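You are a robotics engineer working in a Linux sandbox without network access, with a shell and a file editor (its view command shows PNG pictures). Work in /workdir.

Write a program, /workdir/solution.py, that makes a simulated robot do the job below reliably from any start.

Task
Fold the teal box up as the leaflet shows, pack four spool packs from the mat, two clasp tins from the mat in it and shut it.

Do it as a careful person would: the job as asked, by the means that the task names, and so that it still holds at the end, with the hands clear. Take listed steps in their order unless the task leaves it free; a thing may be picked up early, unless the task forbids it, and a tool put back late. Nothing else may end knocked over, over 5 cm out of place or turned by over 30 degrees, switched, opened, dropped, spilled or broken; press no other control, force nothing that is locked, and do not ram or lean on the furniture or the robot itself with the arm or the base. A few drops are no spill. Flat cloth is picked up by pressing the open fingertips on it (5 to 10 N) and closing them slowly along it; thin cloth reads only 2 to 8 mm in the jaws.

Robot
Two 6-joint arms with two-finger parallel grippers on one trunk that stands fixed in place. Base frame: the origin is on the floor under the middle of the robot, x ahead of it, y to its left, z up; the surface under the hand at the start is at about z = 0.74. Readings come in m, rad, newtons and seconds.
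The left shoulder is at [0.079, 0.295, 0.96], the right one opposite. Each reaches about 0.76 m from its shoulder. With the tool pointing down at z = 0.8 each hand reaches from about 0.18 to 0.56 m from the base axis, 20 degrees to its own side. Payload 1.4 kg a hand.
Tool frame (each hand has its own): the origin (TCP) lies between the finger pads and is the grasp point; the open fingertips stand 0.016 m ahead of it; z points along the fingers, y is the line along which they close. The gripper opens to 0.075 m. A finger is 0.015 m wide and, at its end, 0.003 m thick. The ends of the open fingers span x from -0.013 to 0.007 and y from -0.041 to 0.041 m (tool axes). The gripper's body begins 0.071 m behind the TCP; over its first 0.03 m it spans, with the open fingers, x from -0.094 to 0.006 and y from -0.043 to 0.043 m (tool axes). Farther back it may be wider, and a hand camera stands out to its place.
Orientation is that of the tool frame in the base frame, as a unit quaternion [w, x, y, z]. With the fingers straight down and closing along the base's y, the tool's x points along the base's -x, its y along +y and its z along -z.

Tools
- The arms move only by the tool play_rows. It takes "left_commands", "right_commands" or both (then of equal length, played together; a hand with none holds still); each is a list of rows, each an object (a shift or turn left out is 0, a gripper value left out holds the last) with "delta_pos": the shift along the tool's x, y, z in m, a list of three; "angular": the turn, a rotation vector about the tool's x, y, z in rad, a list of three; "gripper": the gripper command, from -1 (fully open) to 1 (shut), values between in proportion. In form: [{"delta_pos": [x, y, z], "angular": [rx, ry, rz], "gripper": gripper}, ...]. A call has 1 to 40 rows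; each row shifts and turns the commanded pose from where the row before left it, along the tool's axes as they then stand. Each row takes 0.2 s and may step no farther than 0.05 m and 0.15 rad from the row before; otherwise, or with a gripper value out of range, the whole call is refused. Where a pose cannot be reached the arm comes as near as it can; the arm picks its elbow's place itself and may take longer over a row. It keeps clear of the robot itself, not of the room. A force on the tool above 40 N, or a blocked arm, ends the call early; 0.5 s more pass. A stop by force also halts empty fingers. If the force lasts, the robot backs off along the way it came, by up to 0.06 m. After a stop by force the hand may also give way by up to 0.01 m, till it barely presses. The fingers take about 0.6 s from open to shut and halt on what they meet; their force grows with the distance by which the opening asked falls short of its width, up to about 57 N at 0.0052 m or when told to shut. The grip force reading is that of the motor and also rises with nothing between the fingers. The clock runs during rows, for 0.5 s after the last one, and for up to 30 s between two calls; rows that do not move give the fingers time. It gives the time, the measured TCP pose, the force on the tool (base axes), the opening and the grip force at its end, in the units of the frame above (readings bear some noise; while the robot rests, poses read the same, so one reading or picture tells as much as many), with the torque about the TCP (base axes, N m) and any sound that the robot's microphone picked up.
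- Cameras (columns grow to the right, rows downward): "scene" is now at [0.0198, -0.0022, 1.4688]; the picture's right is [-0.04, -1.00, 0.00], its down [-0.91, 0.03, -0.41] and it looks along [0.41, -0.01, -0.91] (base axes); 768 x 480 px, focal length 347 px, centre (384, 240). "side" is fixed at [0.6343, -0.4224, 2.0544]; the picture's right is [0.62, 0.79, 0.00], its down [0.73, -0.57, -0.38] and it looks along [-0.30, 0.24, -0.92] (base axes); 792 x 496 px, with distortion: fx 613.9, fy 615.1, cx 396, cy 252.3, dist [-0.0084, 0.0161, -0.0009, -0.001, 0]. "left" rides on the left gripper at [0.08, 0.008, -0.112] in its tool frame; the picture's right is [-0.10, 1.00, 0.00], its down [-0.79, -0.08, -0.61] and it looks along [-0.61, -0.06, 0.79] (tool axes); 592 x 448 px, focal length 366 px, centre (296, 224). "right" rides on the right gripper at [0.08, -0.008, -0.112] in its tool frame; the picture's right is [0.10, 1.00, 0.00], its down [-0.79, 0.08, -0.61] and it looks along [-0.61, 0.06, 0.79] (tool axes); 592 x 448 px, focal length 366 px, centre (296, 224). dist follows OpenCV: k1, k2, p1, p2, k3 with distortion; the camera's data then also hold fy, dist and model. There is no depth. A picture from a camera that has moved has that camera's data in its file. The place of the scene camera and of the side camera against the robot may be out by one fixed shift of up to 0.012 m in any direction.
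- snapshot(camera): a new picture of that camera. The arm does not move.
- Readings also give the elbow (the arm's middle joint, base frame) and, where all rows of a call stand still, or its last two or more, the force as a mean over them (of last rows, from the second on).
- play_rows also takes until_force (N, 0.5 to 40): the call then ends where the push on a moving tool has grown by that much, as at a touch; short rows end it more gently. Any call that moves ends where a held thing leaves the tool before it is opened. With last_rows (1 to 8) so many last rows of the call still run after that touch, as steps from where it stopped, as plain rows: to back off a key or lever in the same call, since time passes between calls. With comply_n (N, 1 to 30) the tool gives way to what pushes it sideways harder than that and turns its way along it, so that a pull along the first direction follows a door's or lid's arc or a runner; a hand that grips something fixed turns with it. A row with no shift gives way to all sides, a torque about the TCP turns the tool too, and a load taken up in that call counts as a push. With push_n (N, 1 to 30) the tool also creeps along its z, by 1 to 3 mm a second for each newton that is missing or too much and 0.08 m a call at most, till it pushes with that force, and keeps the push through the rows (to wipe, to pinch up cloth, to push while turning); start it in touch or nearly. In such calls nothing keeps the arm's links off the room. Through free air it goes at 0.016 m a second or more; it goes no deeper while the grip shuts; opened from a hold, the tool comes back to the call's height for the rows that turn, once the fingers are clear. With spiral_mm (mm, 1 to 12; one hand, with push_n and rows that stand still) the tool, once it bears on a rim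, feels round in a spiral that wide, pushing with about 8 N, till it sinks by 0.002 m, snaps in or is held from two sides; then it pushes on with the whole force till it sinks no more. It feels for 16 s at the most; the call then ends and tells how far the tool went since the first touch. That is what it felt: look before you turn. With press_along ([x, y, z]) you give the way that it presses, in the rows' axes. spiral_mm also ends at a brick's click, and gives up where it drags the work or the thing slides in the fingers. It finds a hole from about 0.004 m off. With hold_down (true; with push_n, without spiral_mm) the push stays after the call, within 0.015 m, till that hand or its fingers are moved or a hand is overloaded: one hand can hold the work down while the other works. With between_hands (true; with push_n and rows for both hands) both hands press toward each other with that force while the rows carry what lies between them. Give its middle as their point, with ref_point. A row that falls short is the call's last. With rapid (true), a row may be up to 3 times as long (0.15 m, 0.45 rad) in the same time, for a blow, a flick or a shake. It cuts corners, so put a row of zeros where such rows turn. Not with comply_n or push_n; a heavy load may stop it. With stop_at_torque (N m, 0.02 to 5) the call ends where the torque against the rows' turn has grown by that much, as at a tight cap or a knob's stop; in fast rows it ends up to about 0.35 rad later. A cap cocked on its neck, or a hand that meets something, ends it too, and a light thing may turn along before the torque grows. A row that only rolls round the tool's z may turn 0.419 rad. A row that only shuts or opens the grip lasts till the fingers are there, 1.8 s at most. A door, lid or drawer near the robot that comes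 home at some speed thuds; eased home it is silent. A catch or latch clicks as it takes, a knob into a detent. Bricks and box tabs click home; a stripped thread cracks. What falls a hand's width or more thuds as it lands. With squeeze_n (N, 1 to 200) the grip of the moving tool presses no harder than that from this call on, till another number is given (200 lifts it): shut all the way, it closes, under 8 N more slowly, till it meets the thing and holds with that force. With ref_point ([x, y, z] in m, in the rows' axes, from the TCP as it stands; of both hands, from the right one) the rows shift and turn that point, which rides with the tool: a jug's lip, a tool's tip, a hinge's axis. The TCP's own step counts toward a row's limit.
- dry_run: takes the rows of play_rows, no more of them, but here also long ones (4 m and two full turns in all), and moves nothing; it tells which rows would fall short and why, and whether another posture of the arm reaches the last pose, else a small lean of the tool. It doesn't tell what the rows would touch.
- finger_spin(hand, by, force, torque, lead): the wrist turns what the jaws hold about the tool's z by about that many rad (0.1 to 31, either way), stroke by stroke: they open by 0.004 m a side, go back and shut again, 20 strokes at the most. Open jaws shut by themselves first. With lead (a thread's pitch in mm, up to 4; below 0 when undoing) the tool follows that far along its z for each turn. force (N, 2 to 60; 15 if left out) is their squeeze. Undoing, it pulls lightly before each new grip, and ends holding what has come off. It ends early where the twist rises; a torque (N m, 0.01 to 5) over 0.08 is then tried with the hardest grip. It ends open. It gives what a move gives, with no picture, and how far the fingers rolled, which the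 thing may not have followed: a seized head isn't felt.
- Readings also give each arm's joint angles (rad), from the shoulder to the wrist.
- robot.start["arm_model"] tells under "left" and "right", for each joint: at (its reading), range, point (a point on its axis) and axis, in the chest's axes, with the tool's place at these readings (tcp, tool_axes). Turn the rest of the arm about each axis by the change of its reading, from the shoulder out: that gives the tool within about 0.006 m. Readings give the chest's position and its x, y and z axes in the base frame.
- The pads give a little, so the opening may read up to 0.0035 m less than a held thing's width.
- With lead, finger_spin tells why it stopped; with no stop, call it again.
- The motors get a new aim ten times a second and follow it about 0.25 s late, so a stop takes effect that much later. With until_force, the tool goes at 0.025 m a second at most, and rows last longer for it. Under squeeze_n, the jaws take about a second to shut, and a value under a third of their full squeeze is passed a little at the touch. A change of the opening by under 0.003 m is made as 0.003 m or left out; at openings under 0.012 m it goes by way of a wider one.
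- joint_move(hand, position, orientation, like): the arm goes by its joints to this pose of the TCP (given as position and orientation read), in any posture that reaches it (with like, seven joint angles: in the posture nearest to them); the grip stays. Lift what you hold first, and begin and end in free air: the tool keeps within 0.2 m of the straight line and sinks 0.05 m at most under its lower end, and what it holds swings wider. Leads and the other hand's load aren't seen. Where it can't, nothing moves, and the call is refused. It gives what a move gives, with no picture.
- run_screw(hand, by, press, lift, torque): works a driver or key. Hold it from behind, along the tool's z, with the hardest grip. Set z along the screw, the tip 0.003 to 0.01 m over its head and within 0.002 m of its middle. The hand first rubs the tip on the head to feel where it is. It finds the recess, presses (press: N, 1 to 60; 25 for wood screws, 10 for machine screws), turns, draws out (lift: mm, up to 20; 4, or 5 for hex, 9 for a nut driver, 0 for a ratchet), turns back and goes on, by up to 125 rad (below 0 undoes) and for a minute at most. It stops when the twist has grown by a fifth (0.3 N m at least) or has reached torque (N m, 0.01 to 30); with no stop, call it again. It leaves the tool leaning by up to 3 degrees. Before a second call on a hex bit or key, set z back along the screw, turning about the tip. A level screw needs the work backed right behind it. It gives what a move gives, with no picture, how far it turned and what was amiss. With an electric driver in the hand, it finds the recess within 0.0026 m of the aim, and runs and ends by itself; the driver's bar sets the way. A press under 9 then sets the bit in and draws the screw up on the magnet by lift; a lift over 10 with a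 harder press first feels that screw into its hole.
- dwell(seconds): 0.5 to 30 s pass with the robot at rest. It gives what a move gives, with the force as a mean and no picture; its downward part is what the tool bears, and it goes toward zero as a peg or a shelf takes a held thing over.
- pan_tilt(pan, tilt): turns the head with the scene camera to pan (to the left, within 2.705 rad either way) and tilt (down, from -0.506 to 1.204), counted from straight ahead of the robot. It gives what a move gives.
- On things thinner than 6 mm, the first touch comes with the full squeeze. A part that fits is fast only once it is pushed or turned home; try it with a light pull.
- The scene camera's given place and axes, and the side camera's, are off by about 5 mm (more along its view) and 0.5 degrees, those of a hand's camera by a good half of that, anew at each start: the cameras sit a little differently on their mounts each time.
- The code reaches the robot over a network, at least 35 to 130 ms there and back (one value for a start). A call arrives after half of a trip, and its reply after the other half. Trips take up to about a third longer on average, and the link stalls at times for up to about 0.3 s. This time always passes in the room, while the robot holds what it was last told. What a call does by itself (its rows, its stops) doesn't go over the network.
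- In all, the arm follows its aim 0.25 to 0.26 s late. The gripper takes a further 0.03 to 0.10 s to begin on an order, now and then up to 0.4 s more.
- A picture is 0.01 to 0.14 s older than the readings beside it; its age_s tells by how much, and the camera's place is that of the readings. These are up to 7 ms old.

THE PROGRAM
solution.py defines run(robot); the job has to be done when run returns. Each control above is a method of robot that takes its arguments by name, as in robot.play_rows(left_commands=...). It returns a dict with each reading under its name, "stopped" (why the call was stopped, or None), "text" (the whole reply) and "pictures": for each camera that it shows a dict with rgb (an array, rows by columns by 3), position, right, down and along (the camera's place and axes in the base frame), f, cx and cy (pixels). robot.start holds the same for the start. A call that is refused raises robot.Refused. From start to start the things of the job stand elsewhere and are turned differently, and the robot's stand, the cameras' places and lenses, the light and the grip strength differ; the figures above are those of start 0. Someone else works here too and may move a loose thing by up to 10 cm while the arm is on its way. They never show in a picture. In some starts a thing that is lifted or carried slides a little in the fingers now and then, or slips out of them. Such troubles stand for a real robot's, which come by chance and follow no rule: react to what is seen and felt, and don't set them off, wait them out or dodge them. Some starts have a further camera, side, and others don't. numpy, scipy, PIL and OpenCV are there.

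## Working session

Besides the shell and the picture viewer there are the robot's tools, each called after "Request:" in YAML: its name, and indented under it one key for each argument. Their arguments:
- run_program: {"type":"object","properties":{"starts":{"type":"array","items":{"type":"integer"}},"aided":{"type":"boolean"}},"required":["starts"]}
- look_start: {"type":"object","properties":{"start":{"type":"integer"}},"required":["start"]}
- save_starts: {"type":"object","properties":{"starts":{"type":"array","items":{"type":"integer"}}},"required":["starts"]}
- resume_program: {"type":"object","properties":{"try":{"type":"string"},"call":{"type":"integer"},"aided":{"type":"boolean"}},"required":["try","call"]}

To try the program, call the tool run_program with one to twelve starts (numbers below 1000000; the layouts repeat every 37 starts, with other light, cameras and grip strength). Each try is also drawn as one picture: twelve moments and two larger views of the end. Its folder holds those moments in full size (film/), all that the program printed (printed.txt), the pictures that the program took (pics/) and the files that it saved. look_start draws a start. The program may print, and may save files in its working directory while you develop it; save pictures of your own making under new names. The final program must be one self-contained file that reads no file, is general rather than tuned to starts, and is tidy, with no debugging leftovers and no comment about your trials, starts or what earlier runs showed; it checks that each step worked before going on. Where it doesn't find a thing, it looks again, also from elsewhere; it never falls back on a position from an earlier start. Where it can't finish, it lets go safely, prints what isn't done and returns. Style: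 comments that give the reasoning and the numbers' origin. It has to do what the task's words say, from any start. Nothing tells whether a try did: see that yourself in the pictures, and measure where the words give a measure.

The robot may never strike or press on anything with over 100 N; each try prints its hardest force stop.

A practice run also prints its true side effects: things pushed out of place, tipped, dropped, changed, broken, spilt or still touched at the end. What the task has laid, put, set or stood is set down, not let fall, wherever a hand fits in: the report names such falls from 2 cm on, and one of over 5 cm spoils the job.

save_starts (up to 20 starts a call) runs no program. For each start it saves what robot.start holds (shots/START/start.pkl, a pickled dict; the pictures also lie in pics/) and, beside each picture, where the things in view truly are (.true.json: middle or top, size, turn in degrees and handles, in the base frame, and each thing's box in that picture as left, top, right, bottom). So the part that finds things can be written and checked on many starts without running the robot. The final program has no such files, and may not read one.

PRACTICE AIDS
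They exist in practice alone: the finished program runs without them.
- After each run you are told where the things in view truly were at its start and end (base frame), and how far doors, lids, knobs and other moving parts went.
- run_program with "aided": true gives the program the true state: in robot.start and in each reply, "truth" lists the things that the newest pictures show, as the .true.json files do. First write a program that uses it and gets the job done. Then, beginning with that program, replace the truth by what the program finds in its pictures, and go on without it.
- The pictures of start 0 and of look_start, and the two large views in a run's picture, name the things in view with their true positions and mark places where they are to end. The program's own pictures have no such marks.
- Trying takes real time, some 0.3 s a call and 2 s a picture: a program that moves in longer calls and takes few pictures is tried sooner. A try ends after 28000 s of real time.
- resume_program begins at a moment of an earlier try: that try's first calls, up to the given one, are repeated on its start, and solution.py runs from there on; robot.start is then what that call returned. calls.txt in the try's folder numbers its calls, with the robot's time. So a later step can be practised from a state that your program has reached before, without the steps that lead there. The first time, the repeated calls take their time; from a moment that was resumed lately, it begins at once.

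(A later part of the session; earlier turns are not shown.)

```bash
cd /workdir; cat dev/f6.py dev/f7.py dev/f8.py
```

```text
def ang(b,name): return ([t['now'] for t in b.last['truth'] if t['name']=='teal box '+name]+[0])[0]
OPEN=0.078
def leaned(x,lean): return tool(-UP,x)@Ry(D(-lean))
class Crease:
    def __init__(s,o,e,x,L,lean=0):
        s.o,s.e,s.L=np.array(o),np.array(e),L; s.a=np.cross(e,UP); s.R0=leaned(x,lean); s.sy=np.sign(s.R0[:,1]@e)
    def at(s,d,t,g,N=0,dz=0,cmd=None,k=1,H=0):
        """inner tip d inside the hinge, tilt t (deg), true gap g"""
        R=expm(s.a*D(t))@s.R0; half=R[:,1]*s.sy*g/2; F=-UP*N-s.e*H
        return (s.o-s.e*d+UP*(0.003+dz+0.002*max(0,np.sin(D(t))))+half,R,max(0,(g if cmd is None else cmd)-0.003),np.r_[F,np.cross(-half*k,F)])
    def grip(s,t,r,g=0,N=0):
        """tips astride the panel r from the hinge, the panel along the fingers"""
        R=expm(s.a*D(t))@s.R0; w=UP*np.cos(D(t))-s.e*np.sin(D(t))
        return (s.o+UP*0.0015+w*r,R,g,-N*(w+UP)/2)
    def inner(s,A):
        p,R=A.pose(); g=A.gap_now+0.003; q=p-R[:,1]*s.sy*g/2-s.o
        return -q@s.e,q[2],np.degrees(np.arctan2(R[:,1]@UP*s.sy,R[:,1]@s.e*s.sy)),g
def tell(b,C,tag,h):
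    A=b.arm[h]; d,z,t,g=C.inner(A); print(b.n,tag,'d%.0f z%.0f t%.0f g%.0f/%.0f H%.0f N%.0f'%(d*1000,z*1000,t,g*1000,A.gf,A.F@C.e,A.F[2]),b.truth())
def land(b,h,C,d,g,N,first,up=0,k=0.3):
    A=b.arm[h]; t=-np.degrees(0.003/g)
    if first: b.jgo(**{h:C.at(d,t,g,0,0.03+up)})
    b.go(**{h:C.at(d,t,g,0,0.008)},v=0.01,gv=0.012); e=C.inner(A)[0]-d
    b.go(**{h:[C.at(d-e,t,g,0,-0.004),C.at(d-e,t,g,N,-0.004,k=k)]},v=0.008); return C.inner(A)[0],t
def letgo(b,h,C,N):
    A=b.arm[h]; d,_,t,g=C.inner(A); A.gap=A.gap_now; d=max(d,0)
    b.go(**{h:[C.at(d,t*0.8,min(OPEN,g+0.025),N/3,-0.004),C.at(d+0.004,t*0.5,OPEN,0,0.004),C.at(d+0.008,0,OPEN,0,0.01)]},gv=0.012,w=0.14,squeeze_n=200); tell(b,C,'   off',h)
def crack(b,h,C,first=True,N=19,S=14,H=4,top=15):
    go=lambda x,**kw: b.go(**{h:x},**kw); z=-0.004; g0=min(OPEN,C.L+0.030)
    d,t0=land(b,h,C,g0-C.L-0.006,g0,N,first); cmd=d+C.L-0.012
    go([C.at(d,t0,g0,N,z,k=0.3,cmd=cmd,H=H)]*3,gv=0.005,squeeze_n=S); tell(b,C,'shut',h)
    d,_,_,g=C.inner(b.arm[h]); go([C.at(d,t,g,N,z,cmd=cmd,H=H) for t in np.arange(t0+1,top,1.2)],gv=1,squeeze_n=S); tell(b,C,' crack',h); letgo(b,h,C,N)
def valley(b,h,C,th0,top,first=False,N=14,S=12,H=3):
    go=lambda x,**kw: b.go(**{h:x},**kw); z=-0.004; out=C.L*np.cos(D(th0)); g0=C.L+0.016
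    d,t0=land(b,h,C,0.008,g0,6,first,C.L*np.sin(D(th0))); g=out-0.002; cmd=g-0.002
    go([C.at(0,t0,g+0.003,6,z,k=0.6,H=1),C.at(-0.002,t0,g,N,z,cmd=cmd,H=H)]+[C.at(-0.002,t0,g,N,z,cmd=cmd,H=H)]*2,gv=0.0045,squeeze_n=S); tell(b,C,'shut',h)
    d,_,_,g=C.inner(b.arm[h]); W=[C.at(d,t,g,N,z,cmd=cmd,H=H) for t in np.linspace(t0,top,int(top/3)+2)[1:]]
    go(W+[W[-1]]*8,gv=1,squeeze_n=S); tell(b,C,' valley',h); letgo(b,h,C,N)
def erect(b,h,C,th0,top,first=False,hold=3,dbg=0):
    A=b.arm[h]; go=lambda x,**kw: b.go(**{h:x},**kw); out=C.L*np.cos(D(th0)); o=min(0.026,C.L*np.sin(D(th0))-0.001); z0=C.L*np.sin(D(th0))-0.001-o; g0=out+0.020; t=-2
    if first: b.jgo(**{h:C.at(0.008,t,g0,0,0.03+C.L*np.sin(D(th0)))})
    go(C.at(0.008,t,g0,0,z0+0.008),v=0.01,gv=0.012); e=C.inner(A)[0]-0.008; go(C.at(0.008-e,t,g0,3*(z0==0),z0-0.003),v=0.008)
    W=[]
    for g in np.r_[np.arange(g0-0.004,0.004,-0.0035),0.003]:
        th=max(D(th0),np.arctan2(o,g-0.003)); x=min(C.L*np.cos(th)+0.0015,(out+g)/2+0.002) if th>D(th0) else (out+g)/2+0.001
        W.append(C.at(g-x,t,g,4,C.L*np.sin(th)-o-0.007,k=0))
    for k in range(0,len(W),dbg or 99):
        go(W[k:k+(dbg or 99)],gv=1,squeeze_n=200); tell(b,C,' erect',h)
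    r=C.L-o-0.003; W=[C.grip(t,r,0,4) for t in np.linspace(0,top,int(top/5)+2)]
    go(W+[W[-1]]*int(hold/0.2),w=0.11); tell(b,C,' top',h)
    go([C.grip(top*0.4,r+0.002),C.grip(0,r+0.004,0.04),C.grip(0,C.L+0.025,0.04)],w=0.12,gv=0.012,v=0.02); tell(b,C,'   off',h)
def most(A,C,t1):
    while t1>0 and any(A.solve(*x[:2]) is None for x in(C.at(0,t1+2,0.05),C.grip(t1+2,0.03))): t1-=2
    return t1
def rise(b,h,dz=0.07):
    p,R=b.arm[h].goal; b.go(**{h:(p+UP*dz,R)},v=0.025)
def pin(b,h,p,R,N,gap=0):
    go=lambda x,**kw: b.go(**{h:x},**kw)
    b.jgo(**{h:(p+UP*0.08,R,gap)}); go((p+UP*0.008,R,gap),v=0.012); go([(p-UP*0.004,R,gap),(p-UP*0.004,R,gap,-UP*N)],v=0.008); b.say('pin',h)
def unpin(b,h,up=0.08):
    p,R=b.arm[h].goal; b.go(**{h:[(p,R),(p+UP*up,R)]},v=0.02)
def start(robot):
    b=Bot(robot); cal9(b); b.jgo(left=PARK['left'],right=PARK['right']); b.r.pan_tilt(pan=-0.2,tilt=1.152); b.snap('scene'); b.jgo(right=PARK['right']); return b
def carry(b,h,B,T,side=-1,v=0.0,wall=81,xs=-1):
    A=b.arm[h]; off=0.035/np.tan(D(wall))
    def at(F,z,g,o=0): return (F.p((0.0965+o)*side,v,z),tool(-UP,F.v*xs),g)
    b.jgo(**{h:at(B,0.075,0.05,off)}); b.go(**{h:[at(B,0.03,0.05,off),at(B,0.03,0)]},gv=0.012,squeeze_n=25)
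    b.go(**{h:at(T,0.03,0)},v=0.012,w=0.05); b.go(**{h:[at(T,0.03,0.045,off/2),at(T,0.08,0.045,off/2)]},gv=0.012,squeeze_n=200); b.say('carried',h)
    if type(b.r.r).__name__=='Mock': b.r.r.place(T)
class Ear:
    def __init__(s,B,su,sv,flip,P,Q):
        s.P,s.Q=B.u*su,-B.v*sv; s.o=B.p(0.0965*su,0.083*sv,0.003); s.flip=flip; s.pin=s.o-P*s.P+Q*s.Q
    def at(s,psi,g,N=0,dz=0,cmd=None,H=0):
        e=s.P*np.cos(D(psi))-s.Q*np.sin(D(psi)); a=np.cross(e,UP); t=7; R=expm(a*D(t))@tool(-UP,a*s.flip)@Ry(D(-22)); half=(e*np.cos(D(t))+UP*np.sin(D(t)))*g/2; F=-UP*N-e*H
        return (s.pin+UP*dz+half,R,max(0,(g if cmd is None else cmd)-0.003),np.r_[F,np.cross(-half,F)])
    def tip(s,A):
        p,R=A.pose(); y=R[:,1]*np.sign(R[:,1]@(s.P*0.3-s.Q*0.9)); return p-y*(A.gap_now+0.003)/2
def earpath(P,Q,a0,w=0.021):
    a1=90+np.degrees(np.arctan2(Q,P))-3; out=[]; pin=np.array([-P,Q]); far=lambda a,r:np.array([-r*np.sin(D(a))+0.0015*np.cos(D(a)),-r*np.cos(D(a))-0.0015*np.sin(D(a))])-pin
    r0=max(r for r in np.arange(0.02,0.0405,0.001) if np.hypot(*far(a0,r))<0.074)
    for a in np.linspace(a0,a1,int((a1-a0)/13)+2):
        c=far(a,r0-0.005*min(1,(a-a0)/60)); g=np.sqrt(max(1e-6,c@c-w*w)); psi=np.degrees(np.arctan2(-c[1],c[0])-np.arctan2(w,g))
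        if a>psi or (out and psi<out[-1][0]): psi=min(max(a,out[-1][0]),a1-18); g=(P*np.cos(D(a))+Q*np.sin(D(a))+0.0015-w*abs(np.sin(D(a-psi)))*(a<psi))/np.cos(D(a-psi))
        out.append((psi,g+0.005))
    return [(out[0][0]-16,OPEN)]+out
def ear(b,h,B,su,sv,P,Q,a0=-12,N=17,H=3):
    A=b.arm[h]; go=lambda x,**kw: b.go(**{h:x},**kw); z=-0.004; path=earpath(P,Q,a0); p0,p1=path[0][0],path[-1][0]
    def margin(E):
        Q=[A.solve(*E.at(p,g,0,dz)[:2]) for p,g in path for dz in(0,0.075)]
        return -9 if any(q is None for q in Q) else min(min(q[2]+0.92,(q-QLO).min(),(QHI-q).min()) for q in Q)
    E=max((Ear(B,su,sv,f,P,Q) for f in(1,-1)),key=margin); print('ear',su,sv,E.flip,'%.2f'%margin(E))
    say=lambda t: print(b.n,t,'P%.0f Q%.0f z%.0f'%(-(E.tip(A)-E.o)@E.P*1000,(E.tip(A)-E.o)@E.Q*1000,(E.tip(A)-E.o)[2]*1000),'g%.0f/%.0f'%(A.gap_now*1000,A.gf),A.F.round(),b.truth())
    b.jgo(**{h:E.at(p0,OPEN,0,0.075)}); go(E.at(p0,OPEN,0,0.008),v=0.012); e=E.tip(A)-E.pin; e[2]=0; E.pin=E.pin-e
    go([E.at(p0,OPEN,0,z),E.at(p0,OPEN,N,z)],v=0.008); E.pin=E.pin+e*0.5
    go([E.at(p,g,N,z,H=H) for p,g in path[1:6]],w=0.11,gv=0.008); say('half')
    go([E.at(p,g,N,z,H=H) for p,g in path[6:]]+[E.at(*path[-1],N,z,cmd=0.003,H=H)]*20,w=0.11,gv=0.008,squeeze_n=12); say('held')
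    A.gap=A.gap_now; go([E.at(p1,0.05,N/2,z),E.at(p1,0.07,0,0.005),E.at(p1,0.07,0,0.08)],gv=0.012,v=0.02,squeeze_n=200); say('off')
def bend(b,h,C,th0,top,hold=5,r=0.026,N=6):
    go=lambda x,**kw: b.go(**{h:x},**kw); t0=0
    b.jgo(**{h:C.grip(t0/2,C.L+0.025,0.04)}); go([C.grip(t0/2,r,0.04),C.grip(t0/2,r,0)],gv=0.012)
    W=[C.grip(t,r,0,N) for t in np.linspace(0,top,int(top/5)+2)]; go(W+[W[-1]]*int(hold/0.2),w=0.11); tell(b,C,' top',h)
    go([C.grip(top*0.5,r,0,N/2),C.grip(0,r+0.002),C.grip(0,r+0.004,0.04),C.grip(0,C.L+0.025,0.04)],w=0.12,gv=0.012,v=0.02); tell(b,C,'   off',h)
def begin(robot,run,n):
    np.set_printoptions(precision=4,suppress=True,linewidth=200)
    mock=type(robot).__name__=='Mock'
    if mock or not run: return start(robot),mock
    b=Bot(robot); cal9(b); b.load(run,n); return b,mock
def two(C,I,O,Fi=(0,0),Fo=(0,0),cmd=None,t=None):
    """inner and outer fingertip, and the force that each is to give, as (outward, up) from the hinge"""
    I,O=np.array(I),np.array(O); d=O-I; g=np.hypot(*d); R=expm(C.a*(np.arctan2(d[1],d[0]) if t is None else D(t)))@C.R0; V=lambda x:C.e*x[0]+UP*x[1]
    return (C.o+V((I+O)/2),R,max(0,(g if cmd is None else cmd)-0.003),np.r_[V(Fi)+V(Fo),np.cross(V(d/2),V(Fo)-V(Fi))])
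def cs(a): return np.array([np.cos(D(a)),np.sin(D(a))])
HZ=np.array([0,0.0015])
def tips(C,A):
    p,R=A.pose(); y=R[:,1]*C.sy*(A.gap_now+0.003)/2; return [np.array([(x-C.o)@C.e,(x-C.o)[2]]) for x in(p-y,p+y)]
def tell2(b,C,tag,h):
    A=b.arm[h]; I,O=tips(C,A); print(b.n,tag,'I%.0f,%.0f O%.0f,%.0f /%.0f H%.0f N%.0f'%(*I*1000,*O*1000,A.gf,A.F@C.e,A.F[2]),'gap%.0f'%(1000*apart(hull('left',b.L.qcmd),hull('right',b.R.qcmd))),b.truth())
def hoist(b,h,C,iw,top=55,M=0.22):
    go=lambda x,**kw: b.go(**{h:x},**kw)
    def at(th,t,r,g,k=0):
        c=HZ+0.0598*cs(th); m=c+r*cs(90+t); return two(C,m-cs(t)*g/2,m+cs(t)*g/2,*[k*M/0.12*cs(th+90)]*2)
    t0=iw-90; b.jgo(**{h:at(0,t0,0.085,0.045)}); go([at(0,t0,0.02,0.045),at(0,t0,0.02,0.003),at(0,t0,0.02,0.003)],gv=0.01,squeeze_n=30); tell2(b,C,'grip',h)
    W=[at(th,t0+th*0.4,0.02,0.003,1) for th in np.linspace(0,top,10)]; go(W+[W[-1]]*8); tell2(b,C,'hoist',h)
    t1=t0+top*0.4; go([at(top*0.4,t1,0.02,0.003),at(top*0.4,t1,0.02,0.045),at(top*0.4,t1,0.075,0.045)],gv=0.012,squeeze_n=200); tell2(b,C,'  off',h)
def tuck(b,h,C,th0,M=0.22,T=-50,rest=75,FW=89,Lf=0.0598):
    A=b.arm[h]; go=lambda x,**kw: b.go(**{h:x},**kw)
    def under(th,r,k=1,dF=0):
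        O=HZ+r*cs(th)+0.0015*cs(th-90); return two(C,O-OPEN*cs(T),O,Fo=k*M/r*cs(th+90)+dF)
    c=HZ+Lf*cs(th0); O=np.array([c[0]+0.012,max(0.006,c[1]-0.02)]); far=lambda O:two(C,O-OPEN*cs(T),O)
    b.jgo(**{h:far(O+[0.03,0.09])}); go([far(O+[0.02,0.03]),far(O),far(O-[0.03,0])]); tell2(b,C,'under',h)
    go([under(th,0.044) for th in np.linspace(max(40,th0+10),FW,7)]); tell2(b,C,'raise',h); dF=np.zeros(2)
    for Bs in((100,),(90,),(80,),(68,),(55,),(40,),(25,),(12,),(2,)):
        W=[]
        for al in Bs:
            be=FW-al; top=HZ+(Lf-0.003*(al<30))*cs(FW)+0.0015*(al<30)*cs(FW+90); I=top-0.030*cs(be)+0.0015*cs(90+be); t=np.interp(be,(-20,0,30,60,90),(T,-42,-27,-14,-3))
            n=cs(FW-90); O=I+cs(t)*((HZ-I)@n+0.0015)/(cs(t)@n)
            Fi=M*np.clip((180-al-rest)/60,0,1)/0.030*cs(be-90); Fo=max(0,(M-(I[0]*Fi[1]-I[1]*Fi[0]))/O[1]); W.append(two(C,I,O,Fi,-Fo*n+dF))
        go(W,gv=0.007); tell2(b,C,'tuck%d (%.0f,%.0f %.0f,%.0f) dF%s'%(al,*I*1000,*O*1000,dF.round(1)),h)
        I1,O1=tips(C,A); dF=dF+[0.0,0.2]*((I+O)-(I1+O1))/2*1000; dF=dF.clip(-5,5)
    go([W[-1][:2]+(0,np.r_[-C.e*4-UP*4])]*5); tell2(b,C,'squeeze',h); p,R=W[-1][:2]; b.snap(h)
    go([(p,R,0.035),(p+UP*0.07,R,0.035)],gv=0.01); tell2(b,C,'  off',h); b.snap(h)
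def flatten(b,h,C,th0,top,tmax,first=True,N=17,hold=4,dbg=0):
    A=b.arm[h]; go=lambda x,**kw: b.go(**{h:x},**kw); z=-0.004; out=C.L*np.cos(D(th0)); d=min(C.L+0.002,OPEN-0.006-out); g0=min(OPEN,d+out+0.012)
    if first: b.jgo(**{h:C.at(d,0,g0,0,0.025+C.L)})
    go(C.at(d,0,g0,0,0.008),v=0.01,gv=0.012); e=C.inner(A)[0]-d; go([C.at(d-e,2,g0,0,z),C.at(d-e,2,g0,N,z)],v=0.008); d=C.inner(A)[0]; tell(b,C,'down',h)
    W=[]; I=np.array([-d,0.004]); r0=d*np.sin(D(tmax)); dz=np.array([0,z])
    for th in np.r_[np.linspace(th0,90+tmax,int((90+tmax-th0)/7)+2),np.linspace(90+tmax,top,8)[1:]]:
        if th<=90+tmax:
            t=np.interp(th,(th0,max(100,th0+25)),(2,tmax)); O=I+cs(t)*((HZ+C.L*cs(th)-I)@cs(t)+0.0015); k=(th-th0)/(90+tmax-th0); Fo=5*k*cs(th+90)*[0.4,1]
        else:
            k=(th-90-tmax)/(top-90-tmax); O=HZ+(r0-0.003*k)*cs(th)+0.0015*cs(th-90); Fo=np.array([-2*(1-k),-2.5-9*min(1,2*k)])
        W.append(two(C,I+dz,O+dz,(0,-N-Fo[1]),Fo))
    for k in range(0,len(W),dbg or 99):
        go(W[k:k+(dbg or 99)],gv=0.008,squeeze_n=25); tell(b,C,' sweep',h)
    go([W[-1]]*int(hold/0.2)); tell(b,C,' top%.0f'%top,h); letgo(b,h,C,N); rise(b,h,C.L+0.01)
def brace(b,h,C,N=16,d=0.055):
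    go=lambda x,**kw: b.go(**{h:x},**kw); A=b.arm[h]
    b.jgo(**{h:C.at(d-0.004,0,OPEN,0,0.085)}); go(C.at(d-0.004,0,OPEN,0,0.008),v=0.012); go([C.at(d-0.004,3,OPEN,0,-0.004),C.at(d-0.004,3,OPEN,N,-0.004)],v=0.008)
    d,_,t,_=C.inner(A); go(C.at(d,3,d+0.003,N,-0.004)); tell(b,C,'brace',h)
def earpose(B,su,sv,th,ph,flip,lean,g=0,dz=0,M=0):
    w=B.u*su*np.cos(D(th))+UP*np.sin(D(th)); n=-B.u*su*np.sin(D(th))+UP*np.cos(D(th)); d=B.v*sv*np.cos(D(ph))+n*np.sin(D(ph)); t=-B.v*sv*np.sin(D(ph))+n*np.cos(D(ph))
    r=0.05 if flip>0 else 0.043; R=tool(-w,d*flip)@Ry(D(-lean))
    return (B.p(0.0965*su,0.083*sv,0.0015)+w*(0.029+dz)+d*r,R,g,np.r_[t*0,np.cross(d,t)*M])
def slack(A,P):
    Q=[A.solve(*p[:2]) for p in P]
    return -9 if any(q is None for q in Q) else min(min(q[2]+0.92,(q-QLO).min(),(QHI-q).min()) for q in Q)
def stand(b,B,spots,P):
    """where the left hand can pin the blank, clear of the right arm at the poses P"""
    H=[hull('right',b.R.solve(*p[:2])) for p in P]; best=None
    for u,v in spots:
        p=B.p(u,v,0.003); rad=p-BASE['left']; a=np.arctan2(rad[1],rad[0])
        for tilt in(10,20,30,40):
            for da in(-40,0,40):
                R=Rz(a+D(da))@leaned([-1,0,0],tilt); qs=[b.L.solve(p+UP*z,R) for z in(-0.03,0.08)]
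                if any(q is None for q in qs): continue
                s=min(0.05,min(apart(hull('left',qs[0]),x) for x in H))+min(0.3,qs[1][2]+0.92)*0.05-tilt*2e-4-abs(da)*2e-5
                if best is None or s>best[0]: best=(s,p,R,(u,v,tilt,da))
    print('stand',best[0],best[3]); return best[1],best[2]
def twist(b,B,su,sv,th0,ph0,top=152,hold=5):
    h='right'; A=b.R; go=lambda x,**kw: b.go(right=x,**kw); th=87
    def path(f,l,p0): return [earpose(B,su,sv,th0,p0,f,l,0.04,0.045),earpose(B,su,sv,th0,p0,f,l,0.04)]+[earpose(B,su,sv,th,p,f,l) for p in np.linspace(p0,top,6)]+[earpose(B,su,sv,th,90,f,l,0.03,0.045)]
    f,l,p0=max(((f,l,p0) for f in(1,-1) for l in(0,10,20) for p0 in(ph0,ph0+12)),key=lambda k:min(0.15,slack(A,path(*k)))+k[1]*1e-4*k[0]-k[2]*1e-5); P=path(f,l,p0); print('ear',su,sv,f,l,p0,slack(A,P))
    p,R=stand(b,B,[(u,v) for u in(-0.06,0,0.06) for v in((0.12,0.17) if sv<0 else (0.175,))],P)
    if np.linalg.norm(b.L.goal[0][:2]-p[:2])>0.01:
        if b.L.wr.any(): unpin(b,'left')
        b.jgo(left=PARK['left'])
        b.jgo(right=P[0]); pin(b,'left',p,R,11)
    else: b.jgo(right=P[0])
    go([P[1],P[1][:2]+(0,),P[1][:2]+(0,)],gv=0.012,squeeze_n=200); b.say('grip',h)
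    W=[earpose(B,su,sv,th,p,f,l,M=0.25) for p in np.linspace(p0,top,int((top-p0)/6)+2)[1:]]
    k=len(W)//3; go(W[:k],w=0.12); b.say('third',h); go(W[k:]+[W[-1]]*int(hold/0.2),w=0.12); b.say('top',h)
    go([earpose(B,su,sv,th,p,f,l) for p in np.linspace(top,90,8)]+[earpose(B,su,sv,th,90,f,l,0.025),earpose(B,su,sv,th,90,f,l,0.025,0.045)],w=0.14,gv=0.012); b.say('off',h)
def tuck(b,h,C,th0,M=0.22,T=-50,rest=70,Lf=0.0598):
    A=b.arm[h]; go=lambda x,**kw: b.go(**{h:x},**kw)
    def under(th,r,k=1,dF=0):
        O=HZ+r*cs(th)+0.0015*cs(th-90); return two(C,O-OPEN*cs(T),O,Fo=k*M/r*cs(th+90)+dF)
    c=HZ+Lf*cs(th0); O=np.array([c[0]+0.012,max(0.006,c[1]-0.02)]); far=lambda O:two(C,O-OPEN*cs(T),O)
    b.jgo(**{h:far(O+[0.03,0.09])}); go([far(O+[0.02,0.03]),far(O),far(O-[0.03,0])]); tell2(b,C,'under',h)
    go([under(th,0.044) for th in np.linspace(max(40,th0+10),80,7)]); tell2(b,C,'raise',h); dF=np.zeros(2)
    for al,FW in((105,80),(92,81),(80,82),(68,83),(55,85),(40,87),(25,89),(12,90),(2,90)):
        be=FW-al; top=HZ+(Lf-0.003*(al<30))*cs(FW)+0.0015*(al<30)*cs(FW+90); I=top-0.032*cs(be)+0.0015*cs(90+be); t=np.interp(be,(-20,0,30,60,90),(T,-42,-27,-14,-3))
        n=cs(FW-90); O=I+cs(t)*((HZ-I)@n+0.0015)/(cs(t)@n)
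        Fi=M*np.clip((180-al-rest)/50,0,1)/0.030*cs(be-90); Fo=max(0,(0.8*M-(I[0]*Fi[1]-I[1]*Fi[0]))/O[1])
        W=two(C,I,O,Fi,-Fo*n+dF); go(W,gv=0.007); tell2(b,C,'tuck%d (%.0f,%.0f %.0f,%.0f) dF%s'%(al,*I*1000,*O*1000,dF.round(1)),h)
        I1,O1=tips(C,A); dF=(dF+[0.15,0.15]*((I+O)-(I1+O1))/2*1000).clip(-5,5)
    go([W[:2]+(0,np.r_[-C.e*3-UP*4])]*5,squeeze_n=200); tell2(b,C,'squeeze',h); p,R=W[:2]; b.snap(h)
    go([(p,R,0,-UP*f-C.e*3) for f in(8,12,16,20,20)]); tell2(b,C,'press',h)
    go([(p,R,0),(p,R,0.035),(p+UP*0.07,R,0.035)],gv=0.01); tell2(b,C,'  off',h); b.snap(h)
def hoist(b,h,C,iw,top=55,M=0.2):
    go=lambda x,**kw: b.go(**{h:x},**kw)
    def at(th,t,r,g,k=0):
        c=HZ+0.0531*cs(th); m=c+r*cs(90+t); return two(C,m-cs(t)*g/2,m+cs(t)*g/2,*[k*M/0.12*cs(th+90)]*2)
    t0=iw-90; r=0.027; b.jgo(**{h:at(0,t0,0.09,0.045)}); go([at(0,t0,r,0.045),at(0,t0,r,0.003),at(0,t0,r,0.003)],gv=0.01,squeeze_n=30); tell2(b,C,'grip',h)
    W=[at(th,t0+th*0.5,r,0.003,1) for th in np.linspace(0,top,10)]; go(W+[W[-1]]*8); tell2(b,C,'hoist',h)
    t1=t0+top*0.5; go([at(top*0.45,t1,r,0.003),at(top*0.45,t1,r,0.045),at(top*0.45,t1,0.08,0.045)],gv=0.012,squeeze_n=200); tell2(b,C,'  off',h)
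def tuck(b,h,C,th0,free,M=0.18,T=-50,Lf=0.0598):
    A=b.arm[h]; go=lambda x,**kw: b.go(**{h:x},**kw)
    def under(th,r):
        O=HZ+r*cs(th)+0.0015*cs(th-90); return two(C,O-OPEN*cs(T),O,Fo=(-M/r*np.sin(D(th)),0))
    c=HZ+Lf*cs(th0); O=np.array([c[0]+0.012,max(0.006,c[1]-0.02)]); far=lambda O:two(C,O-OPEN*cs(T),O)
    b.jgo(**{h:far(O+[0.03,0.09])}); go([far(O+[0.02,0.03]),far(O),far(O-[0.03,0])]); tell2(b,C,'under',h)
    go([under(th,0.042) for th in np.linspace(max(40,th0+10),86,7)]); tell2(b,C,'raise',h); dz=0
    for be,FW,f in((-25,87,0),(-12,87,1),(0,88,3),(18,89,4),(36,90,4),(55,90,5),(72,90,6)):
        top=HZ+Lf*cs(FW)+np.clip((be-50)/38,0,1)*np.array([-0.005,-0.003]); I=top-np.interp(be,(0,56),(0.034,0.042))*cs(be)+0.0015*cs(90+be); t=np.interp(be,(-25,0,30,60,90),(T,-42,-30,-16,-3))
        n=cs(FW-90); O=I+cs(t)*((HZ-I)@n+0.0015)/(cs(t)@n); Fi=f*cs(be-90); Fo=max(0,(M-(I[0]*Fi[1]-I[1]*Fi[0]))/max(0.03,O[1]))
        W=two(C,I,O,Fi,-Fo*n*np.interp(be,(0,55),(1,0.7))+[0,dz]); go(W,gv=0.007); tell2(b,C,'tuck%d (%.0f,%.0f %.0f,%.0f) dz%.1f'%(be,*I*1000,*O*1000,dz),h)
        dz=np.clip(dz+150*(O-tips(C,A)[1])[1],-6,2)
    p,R=A.pose(); go([(p,R,W[2],-UP*3)]*2); tell2(b,C,'ease',h); free()
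    W=two(C,(-0.010,0.019),(0.001,0.019),cmd=0.003); go([W[:3]+(-UP*3,)]*5,squeeze_n=200); tell2(b,C,'squeeze',h)
    p,R=A.pose(); go([(p,R,0,-UP*3)]*3); tell2(b,C,'ease',h)
def seat(b,B,u=0.05):
    l,Rl=b.L.goal; Rl=Rl@Ry(D(-9)); b.go(left=[(l,b.L.goal[1],0.018,-UP*2),(l,Rl,0.018,-UP*2)],gv=0.02,squeeze_n=200); b.say('open','left'); b.go(left=[(l,Rl,0,-UP*2)]*8,squeeze_n=6); b.say('light','left'); B=true_frame(b)
    p=B.p(u,0.0865-0.005,0.06); best=None; HL=hull('left',b.L.qcmd)
    for a in (-120,-105,-90,-75,-60,60,75,90,105,120):
     for l_ in(0,14,25,35):
      for t in(0,8,16):
        R=expm(B.v*D(t))@Rz(B.a+D(a))@leaned([-1,0,0],l_); q=[b.R.solve(p+UP*z,R) for z in(-0.06,0,0.03)]
        if any(x is None for x in q) or not -0.35<R[:,2]@B.v<0.1: continue
        s=min(apart(HL,hull('right',x)) for x in q)
        if best is None or s>best[0]: best=(s,a,l_,t,R)
    print(best[:4]); R=best[4]; p=p+R[:,0]*0.003
    b.jgo(right=(p+UP*0.05-B.v*0.12,R,0)); b.go(right=[(p+UP*0.03,R,0),(p+UP*0.006,R,0)],v=0.012); e=b.R.pose()[0]-p; e[2]=0; p=p-e
    b.go(right=[(p-UP*0.002,R,0),(p-UP*0.002,R,0,-UP*6)],v=0.008); b.say('touch','right')
    for f in(12,17,21,25,29,33):
        b.go(right=[(p-UP*0.004,R,0,-UP*f)]*4); b.say('press%d'%f,'right')
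    b.go(right=[(p,R,0),(p+UP*0.03,R,0),(p+UP*0.05-B.v*0.12,R,0)]); b.say('pressed','right')
    b.go(left=[(l,Rl,0.075),(l+UP*0.08,Rl,0.075)],gv=0.01,squeeze_n=200); b.say('off','left')
```

```bash
cd /workdir; cat dev/f9.py dev/e41.py dev/f10.py
```

```text
def handover(b,CR,CL,top=56,N=17,S=12,H=3,T=-50,M=0.26,G=0.025):
    go=lambda x,**kw: b.go(right=x,**kw); z=-0.004; C=CR; g0=OPEN
    at=lambda O,F=(0,0):two(CL,O-G*cs(T),np.array(O),Fo=F)
    def under(th,k=1):
        O=HZ+0.0577*cs(th)+0.0015*cs(th-90)-0.013*cs(max(th,90+T)); return at(O,k*M/0.055*cs(th+90))
    b.jgo(left=at(np.array([0.12,0.07]))); b.jgo(right=C.at(0.01,0,g0,0,0.08))
    d,t0=land(b,'right',C,g0-C.L-0.007,g0,N,False); cmd=C.L+0.003
    go([C.at(d,t0,g0,N,z,k=0.3,cmd=cmd,H=H)]*3,gv=0.005,squeeze_n=S); tell(b,C,'shut','right')
    d,_,_,g=C.inner(b.R); go([C.at(d,t,g,N,z,cmd=cmd,H=H) for t in np.arange(t0+1,17,1.5)],gv=1,squeeze_n=S); tell(b,C,' crack','right')
    b.go(left=[at(np.array([0.075,0.02])),at(np.array([0.066,0.006]))]); tell2(b,CL,'down','left')
    b.go(left=[at(np.array([0.052,0.006])),under(20,0),under(24,0.7)],v=0.008); tell2(b,CL,'under','left')
    d,_,t,g=C.inner(b.R); b.go(right=C.at(d+0.003,17,g+0.007,N,z,H=1),left=under(30),squeeze_n=200,v=0.008,gv=1); tell2(b,CL,'take','left'); tell(b,C,' pin','right')
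    for a in(43,top):
        b.go(left=[under(x,1.1) for x in np.linspace(a-10,a,3)]); tell2(b,CL,'sweep%d'%a,'left')
    b.go(left=[under(top,1.1)]*15); b.go(left=[under(45,0.5),under(25,0),at(np.array([0.075,0.012])),at(np.array([0.12,0.10]))]); tell2(b,CL,'off','left')
    d=C.inner(b.R)[0]; go([C.at(d,0,OPEN,0,0.002),C.at(d,0,OPEN,0,0.05)])
def hoist(b,h,C,iw,top=60,M=0.22):
    go=lambda x,**kw: b.go(**{h:x},**kw)
    def at(th,t,r,g,k=0):
        c=HZ+0.0531*cs(th); m=c+r*cs(90+t); return two(C,m-cs(t)*g/2,m+cs(t)*g/2,*[k*M/0.106*cs(th+90)]*2)
    t0=iw-90; r=0.032; b.jgo(**{h:at(0,t0,0.095,0.045)}); go([at(0,t0,r,0.045),at(0,t0,r,0.003),at(0,t0,r,0.003)],gv=0.01,squeeze_n=30); tell2(b,C,'grip',h)
    W=[at(th,t0+th*0.3,r,0.003,1) for th in np.linspace(0,top,10)]; go(W+[W[-1]]*8); tell2(b,C,'hoist',h)
    t1=t0+top*0.3; go([at(top*0.45,t1,r,0.003),at(top*0.45,t1,r,0.045),at(top*0.45,t1,0.085,0.045)],gv=0.012,squeeze_n=200); tell2(b,C,'  off',h)
def unbrace(b,h,C):
    d=C.inner(b.arm[h])[0]; R=C.R0@Ry(D(-8)); p=C.at(d,0,OPEN,0,0.004)[0]; b.go(**{h:[C.at(d,0,OPEN,0,-0.002),(p,R,OPEN),(p+UP*0.07-R[:,2]*[1,1,0]*0.03,R,OPEN),(p+UP*0.08-R[:,2]*[1,1,0]*0.15,R,OPEN)]},gv=0.012); b.say('unbraced',h)
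def tuck(b,h,C,th0,M=0.2,T=-50):
    A=b.arm[h]; go=lambda x,**kw: b.go(**{h:x},**kw); dF=np.zeros(2)
    far=lambda O,F=(0,0):two(C,O-OPEN*cs(T),O,Fo=F)
    tip=lambda th:HZ+0.0531*cs(th)+0.0015*cs(th-90)-0.012*cs(max(th,90+T))
    O=tip(th0)-[0,0.008]; O[1]=max(0.006,O[1])
    b.jgo(**{h:far(O+[0.06,0.09])}); go([far(O+[0.05,0.03]),far(O+[0.03,0]),far(O)]); tell2(b,C,'under',h)
    for a0,a1 in((th0,70),(70,86)):
        go([far(tip(th),M/0.045*cs(th+90)+dF) for th in np.linspace(a0,a1,4)[1:]]); tell2(b,C,'raise (%.0f,%.0f) %s'%(*tip(a1)*1000,dF.round(1)),h)
        dF=np.clip(dF+150*(tip(a1)-tips(C,A)[1]),-3,3)
    dz=dF[1]
    for be,FW,f in((-30,87,0),(-15,87,1),(0,88,3),(15,89,6),(30,90,7),(45,90,7),(60,90,7),(75,90,7)):
        top=HZ+0.0531*cs(FW)-0.0067*cs(min(be,5)); I=top-np.interp(be,(0,56),(0.030,0.034))*cs(be)+0.0015*cs(90+be); t=np.interp(be,(-25,0,30,60,90),(T,-36,-24,-12,-3))
        n=cs(FW-90); O=I+cs(t)*((HZ-I)@n+0.0015)/(cs(t)@n); Fi=f*cs(be-90); Fo=max(0,(M-(I[0]*Fi[1]-I[1]*Fi[0]))/max(0.03,O[1]))
        W=two(C,I,O,Fi,-Fo*n*np.interp(be,(0,55),(1,0.7))+[0,dz]); go(W,gv=0.007); tell2(b,C,'tuck%d (%.0f,%.0f %.0f,%.0f) dz%.1f'%(be,*I*1000,*O*1000,dz),h)
        dz=np.clip(dz+150*(O-tips(C,A)[1])[1],-6,3)
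    p,R=A.pose(); go([(p,R,W[2],-UP*3)]*2); tell2(b,C,'ease',h)
    W=two(C,(-0.010,0.019),(0.001,0.019),cmd=0.003); go([W[:3]+(-UP*3,)]*5,squeeze_n=200); tell2(b,C,'squeeze',h); b.snap(h)
    p,R=W[:2]; go([(p,R,0.075),(p+UP*0.08,R,0.075)],gv=0.008); tell2(b,C,'off',h); b.snap(h)

def over(b,h,C,a0,T=-50,r=0.044):
    A=b.arm[h]; go=lambda x,**kw: b.go(**{h:x},**kw); dF=np.zeros(2)
    at=lambda O,F=(0,0),g=0.003:two(C,O-g*cs(T),np.array(O),Fo=F)
    def tip(fw,al): return HZ+0.0531*cs(fw)+0.0577*cs(fw+al)+0.004*cs(fw+al-90)-(0.0577-r)*cs(max(fw+al,90+T))
    O=np.array([tip(0,a0)[0],0.006]); b.jgo(**{h:at(O+[0.06,0.08],g=0.025)}); go([at(O+[0.04,0.01],g=0.025),at(O+[0.025,0],g=0.025),at(O,g=0.025)]); tell2(b,C,'under',h)
    fw0,al0=0,a0
    for fw,al,f in((15,a0+18,4),(40,a0+20,3.5),(65,a0+20,3.5),(88,a0+20,3.5),(90,60,5),(90,80,6),(90,97,6),(90,108,6.5)):
        go([at(tip(x,y),f*cs(x+y+90)+dF,0.025 if x<30 else 0.003) for x,y in zip(np.linspace(fw0,fw,4)[1:],np.linspace(al0,al,4)[1:])],gv=0.01); fw0,al0=fw,al
        tell2(b,C,'over (%.0f,%.0f) %s'%(*tip(fw,al)*1000,dF.round(1)),h); dF=np.clip(dF+120*(tip(fw,al)-tips(C,A)[1]),-2,2)
    go([at(tip(fw,al),f*cs(fw+al+90)+dF)]*15); tell2(b,C,'held',h)
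    go([at(tip(88,70),3*cs(250)),at(tip(70,60),2*cs(220)),at(tip(50,52)),at(tip(50,52)+[0.04,0.03])]); tell2(b,C,'off',h)
def finish(b,h,C):
    A=b.arm[h]; go=lambda x,**kw: b.go(**{h:x},**kw)
    for I,t,Fi in(((-0.030,0.018),-10,(5,-3)),((-0.031,0.010),-4,(4,-3))):
        I=np.array(I); O=I+cs(t)*(0.0015-I[0])/cs(t)[0]; W=two(C,I,O,Fi,(-4,0)); go(W,gv=0.007,v=0.006); tell2(b,C,'down',h)
    I,O=tips(C,A); b.dp=1
    for g in(0.024,0.019,0.015,0.012,0.009,0.003,0.003,0.009,0.012,0.015,0.009,0.003,0.018):
        W=two(C,(O[0]-max(g,0.01),0.009),(O[0],0.009),cmd=g); go([W[:3]+(-UP*3,)]*3,squeeze_n=200); tell2(b,C,'squeeze%d %.1f'%(g*1000,A.gap_now*1000),h)
        if g==0.012: print(b.last.get('text'))
    p,R=W[:2]; go([(p,R,0.05),(p+UP*0.09,R,0.05)],gv=0.006); tell2(b,C,'off',h)
    for k in range(3):
        b.last=b.r.dwell(seconds=20); print(b.truth())
def run(robot):
    b,mock=begin(robot,'083',285); h='right'; A=b.R
    if mock: b.r.r.place(Frame(0.390,-0.150,D(4)))
    B=true_frame(b); C=Crease(B.p(-0.0965,-0.035,0),-B.u,-B.v,0.053,24)
    def front(u=0): B=true_frame(b); return Crease(B.p(u,0.0865,0),B.v,-B.u,0.0598,20)
    if mock: brace(b,'right',C); b.jgo(left=two(front(),(-0.034,0.029),(0,0.018)))
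    F=front(); unbrace(b,'right',C); finish(b,'left',F)
def erect(b,h,C,th0,top,first=False,hold=3,keep=False):
    A=b.arm[h]; go=lambda x,**kw: b.go(**{h:x},**kw); out=C.L*np.cos(D(th0)); o=min(0.026,C.L*np.sin(D(th0))-0.001); z0=C.L*np.sin(D(th0))-0.001-o; g0=out+0.020; t=-2
    if first: b.jgo(**{h:C.at(0.008,t,g0,0,0.03+C.L*np.sin(D(th0)))})
    go(C.at(0.008,t,g0,0,z0+0.008),v=0.01,gv=0.012); e=C.inner(A)[0]-0.008; go(C.at(0.008-e,t,g0,3*(z0==0),z0-0.001),v=0.003)
    W=[]
    for g in np.r_[np.arange(g0-0.004,0.004,-0.0035),0.003]:
        th=max(D(th0),np.arctan2(o,g-0.003)); x=min(C.L*np.cos(th)+0.0015,(out+g)/2+0.002) if th>D(th0) else (out+g)/2+0.001
        W.append(C.at(g-x,t,g,4,C.L*np.sin(th)-o-0.007,k=0))
    go(W,gv=1,squeeze_n=200); tell(b,C,' erect',h)
    r=C.L-o-0.003; W=[C.grip(t,r,0,4) for t in np.linspace(0,top,int(top/5)+2)]
    go(W+[W[-1]]*int(hold/0.2),w=0.11); tell(b,C,' top',h)
    if keep: return r
    go([C.grip(top*0.4,r+0.002),C.grip(0,r+0.004,0.04),C.grip(0,C.L+0.025,0.04)],w=0.12,gv=0.012,v=0.02); tell(b,C,'   off',h)
def chain(bw,l): return HZ+0.0535*cs(bw)+0.163*cs(bw+l)
def lidup(b,B,u=-0.02,skip=0):
    h='right'; C=Crease(B.p(u,-0.303,0),-B.v,-B.u,0.0443,22); go=lambda x,**kw: b.go(right=x,**kw)
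    fl=lambda: ang(b,'lid flap') or 20
    for k in range(0 if skip else 3):
        B=true_frame(b); C=Crease(B.p(u,-0.303,0),-B.v,-B.u,0.0443,22); a=ang(b,'lid flap'); valley(b,h,C,a or 8,40)
        if fl()>=18: break
    B=true_frame(b); C=Crease(B.p(u,-0.303,0),-B.v,-B.u,0.0443,22); r=erect(b,h,C,fl(),22,keep=True)
    B=true_frame(b); K=Crease(B.p(u,-0.0865,0),-B.v,-B.u,0.0443,22)
    def at(bw,t,r,g=0.003,k=1):
        m=chain(bw,bw*0.1)+r*cs(90+t); return two(K,m-cs(t)*g/2,m+cs(t)*g/2,*[k*0.7*cs(bw+90)]*2)
    W=[at(x,np.interp(x,(0,35,88),(10,10,38)),r) for x in np.linspace(0,88,23)]
    p,R=stand(b,B,[(u,v) for u in(-0.04,0,0.04) for v in(0,0.02)],W[::4]+W[-1:]); b.jgo(left=(p+UP*0.09,R,0)); pin(b,'left',p,R,11)
    for k in(0,8,16):
        go(W[k:k+8]); tell2(b,K,'lift',h)
    go([W[-1]]*15); tell2(b,K,'held',h)
    go([at(75,45,r),at(62,30,r,k=0.3),at(52,25,r,k=0),at(52,25,r,0.04,0),at(52,25,0.075,0.04,0)],gv=0.012); tell2(b,K,'off',h)
    unpin(b,'left'); b.jgo(left=PARK['left'],right=PARK['right']); b.snap('scene'); b.jgo(right=PARK['right']); print(b.n,b.truth())
```

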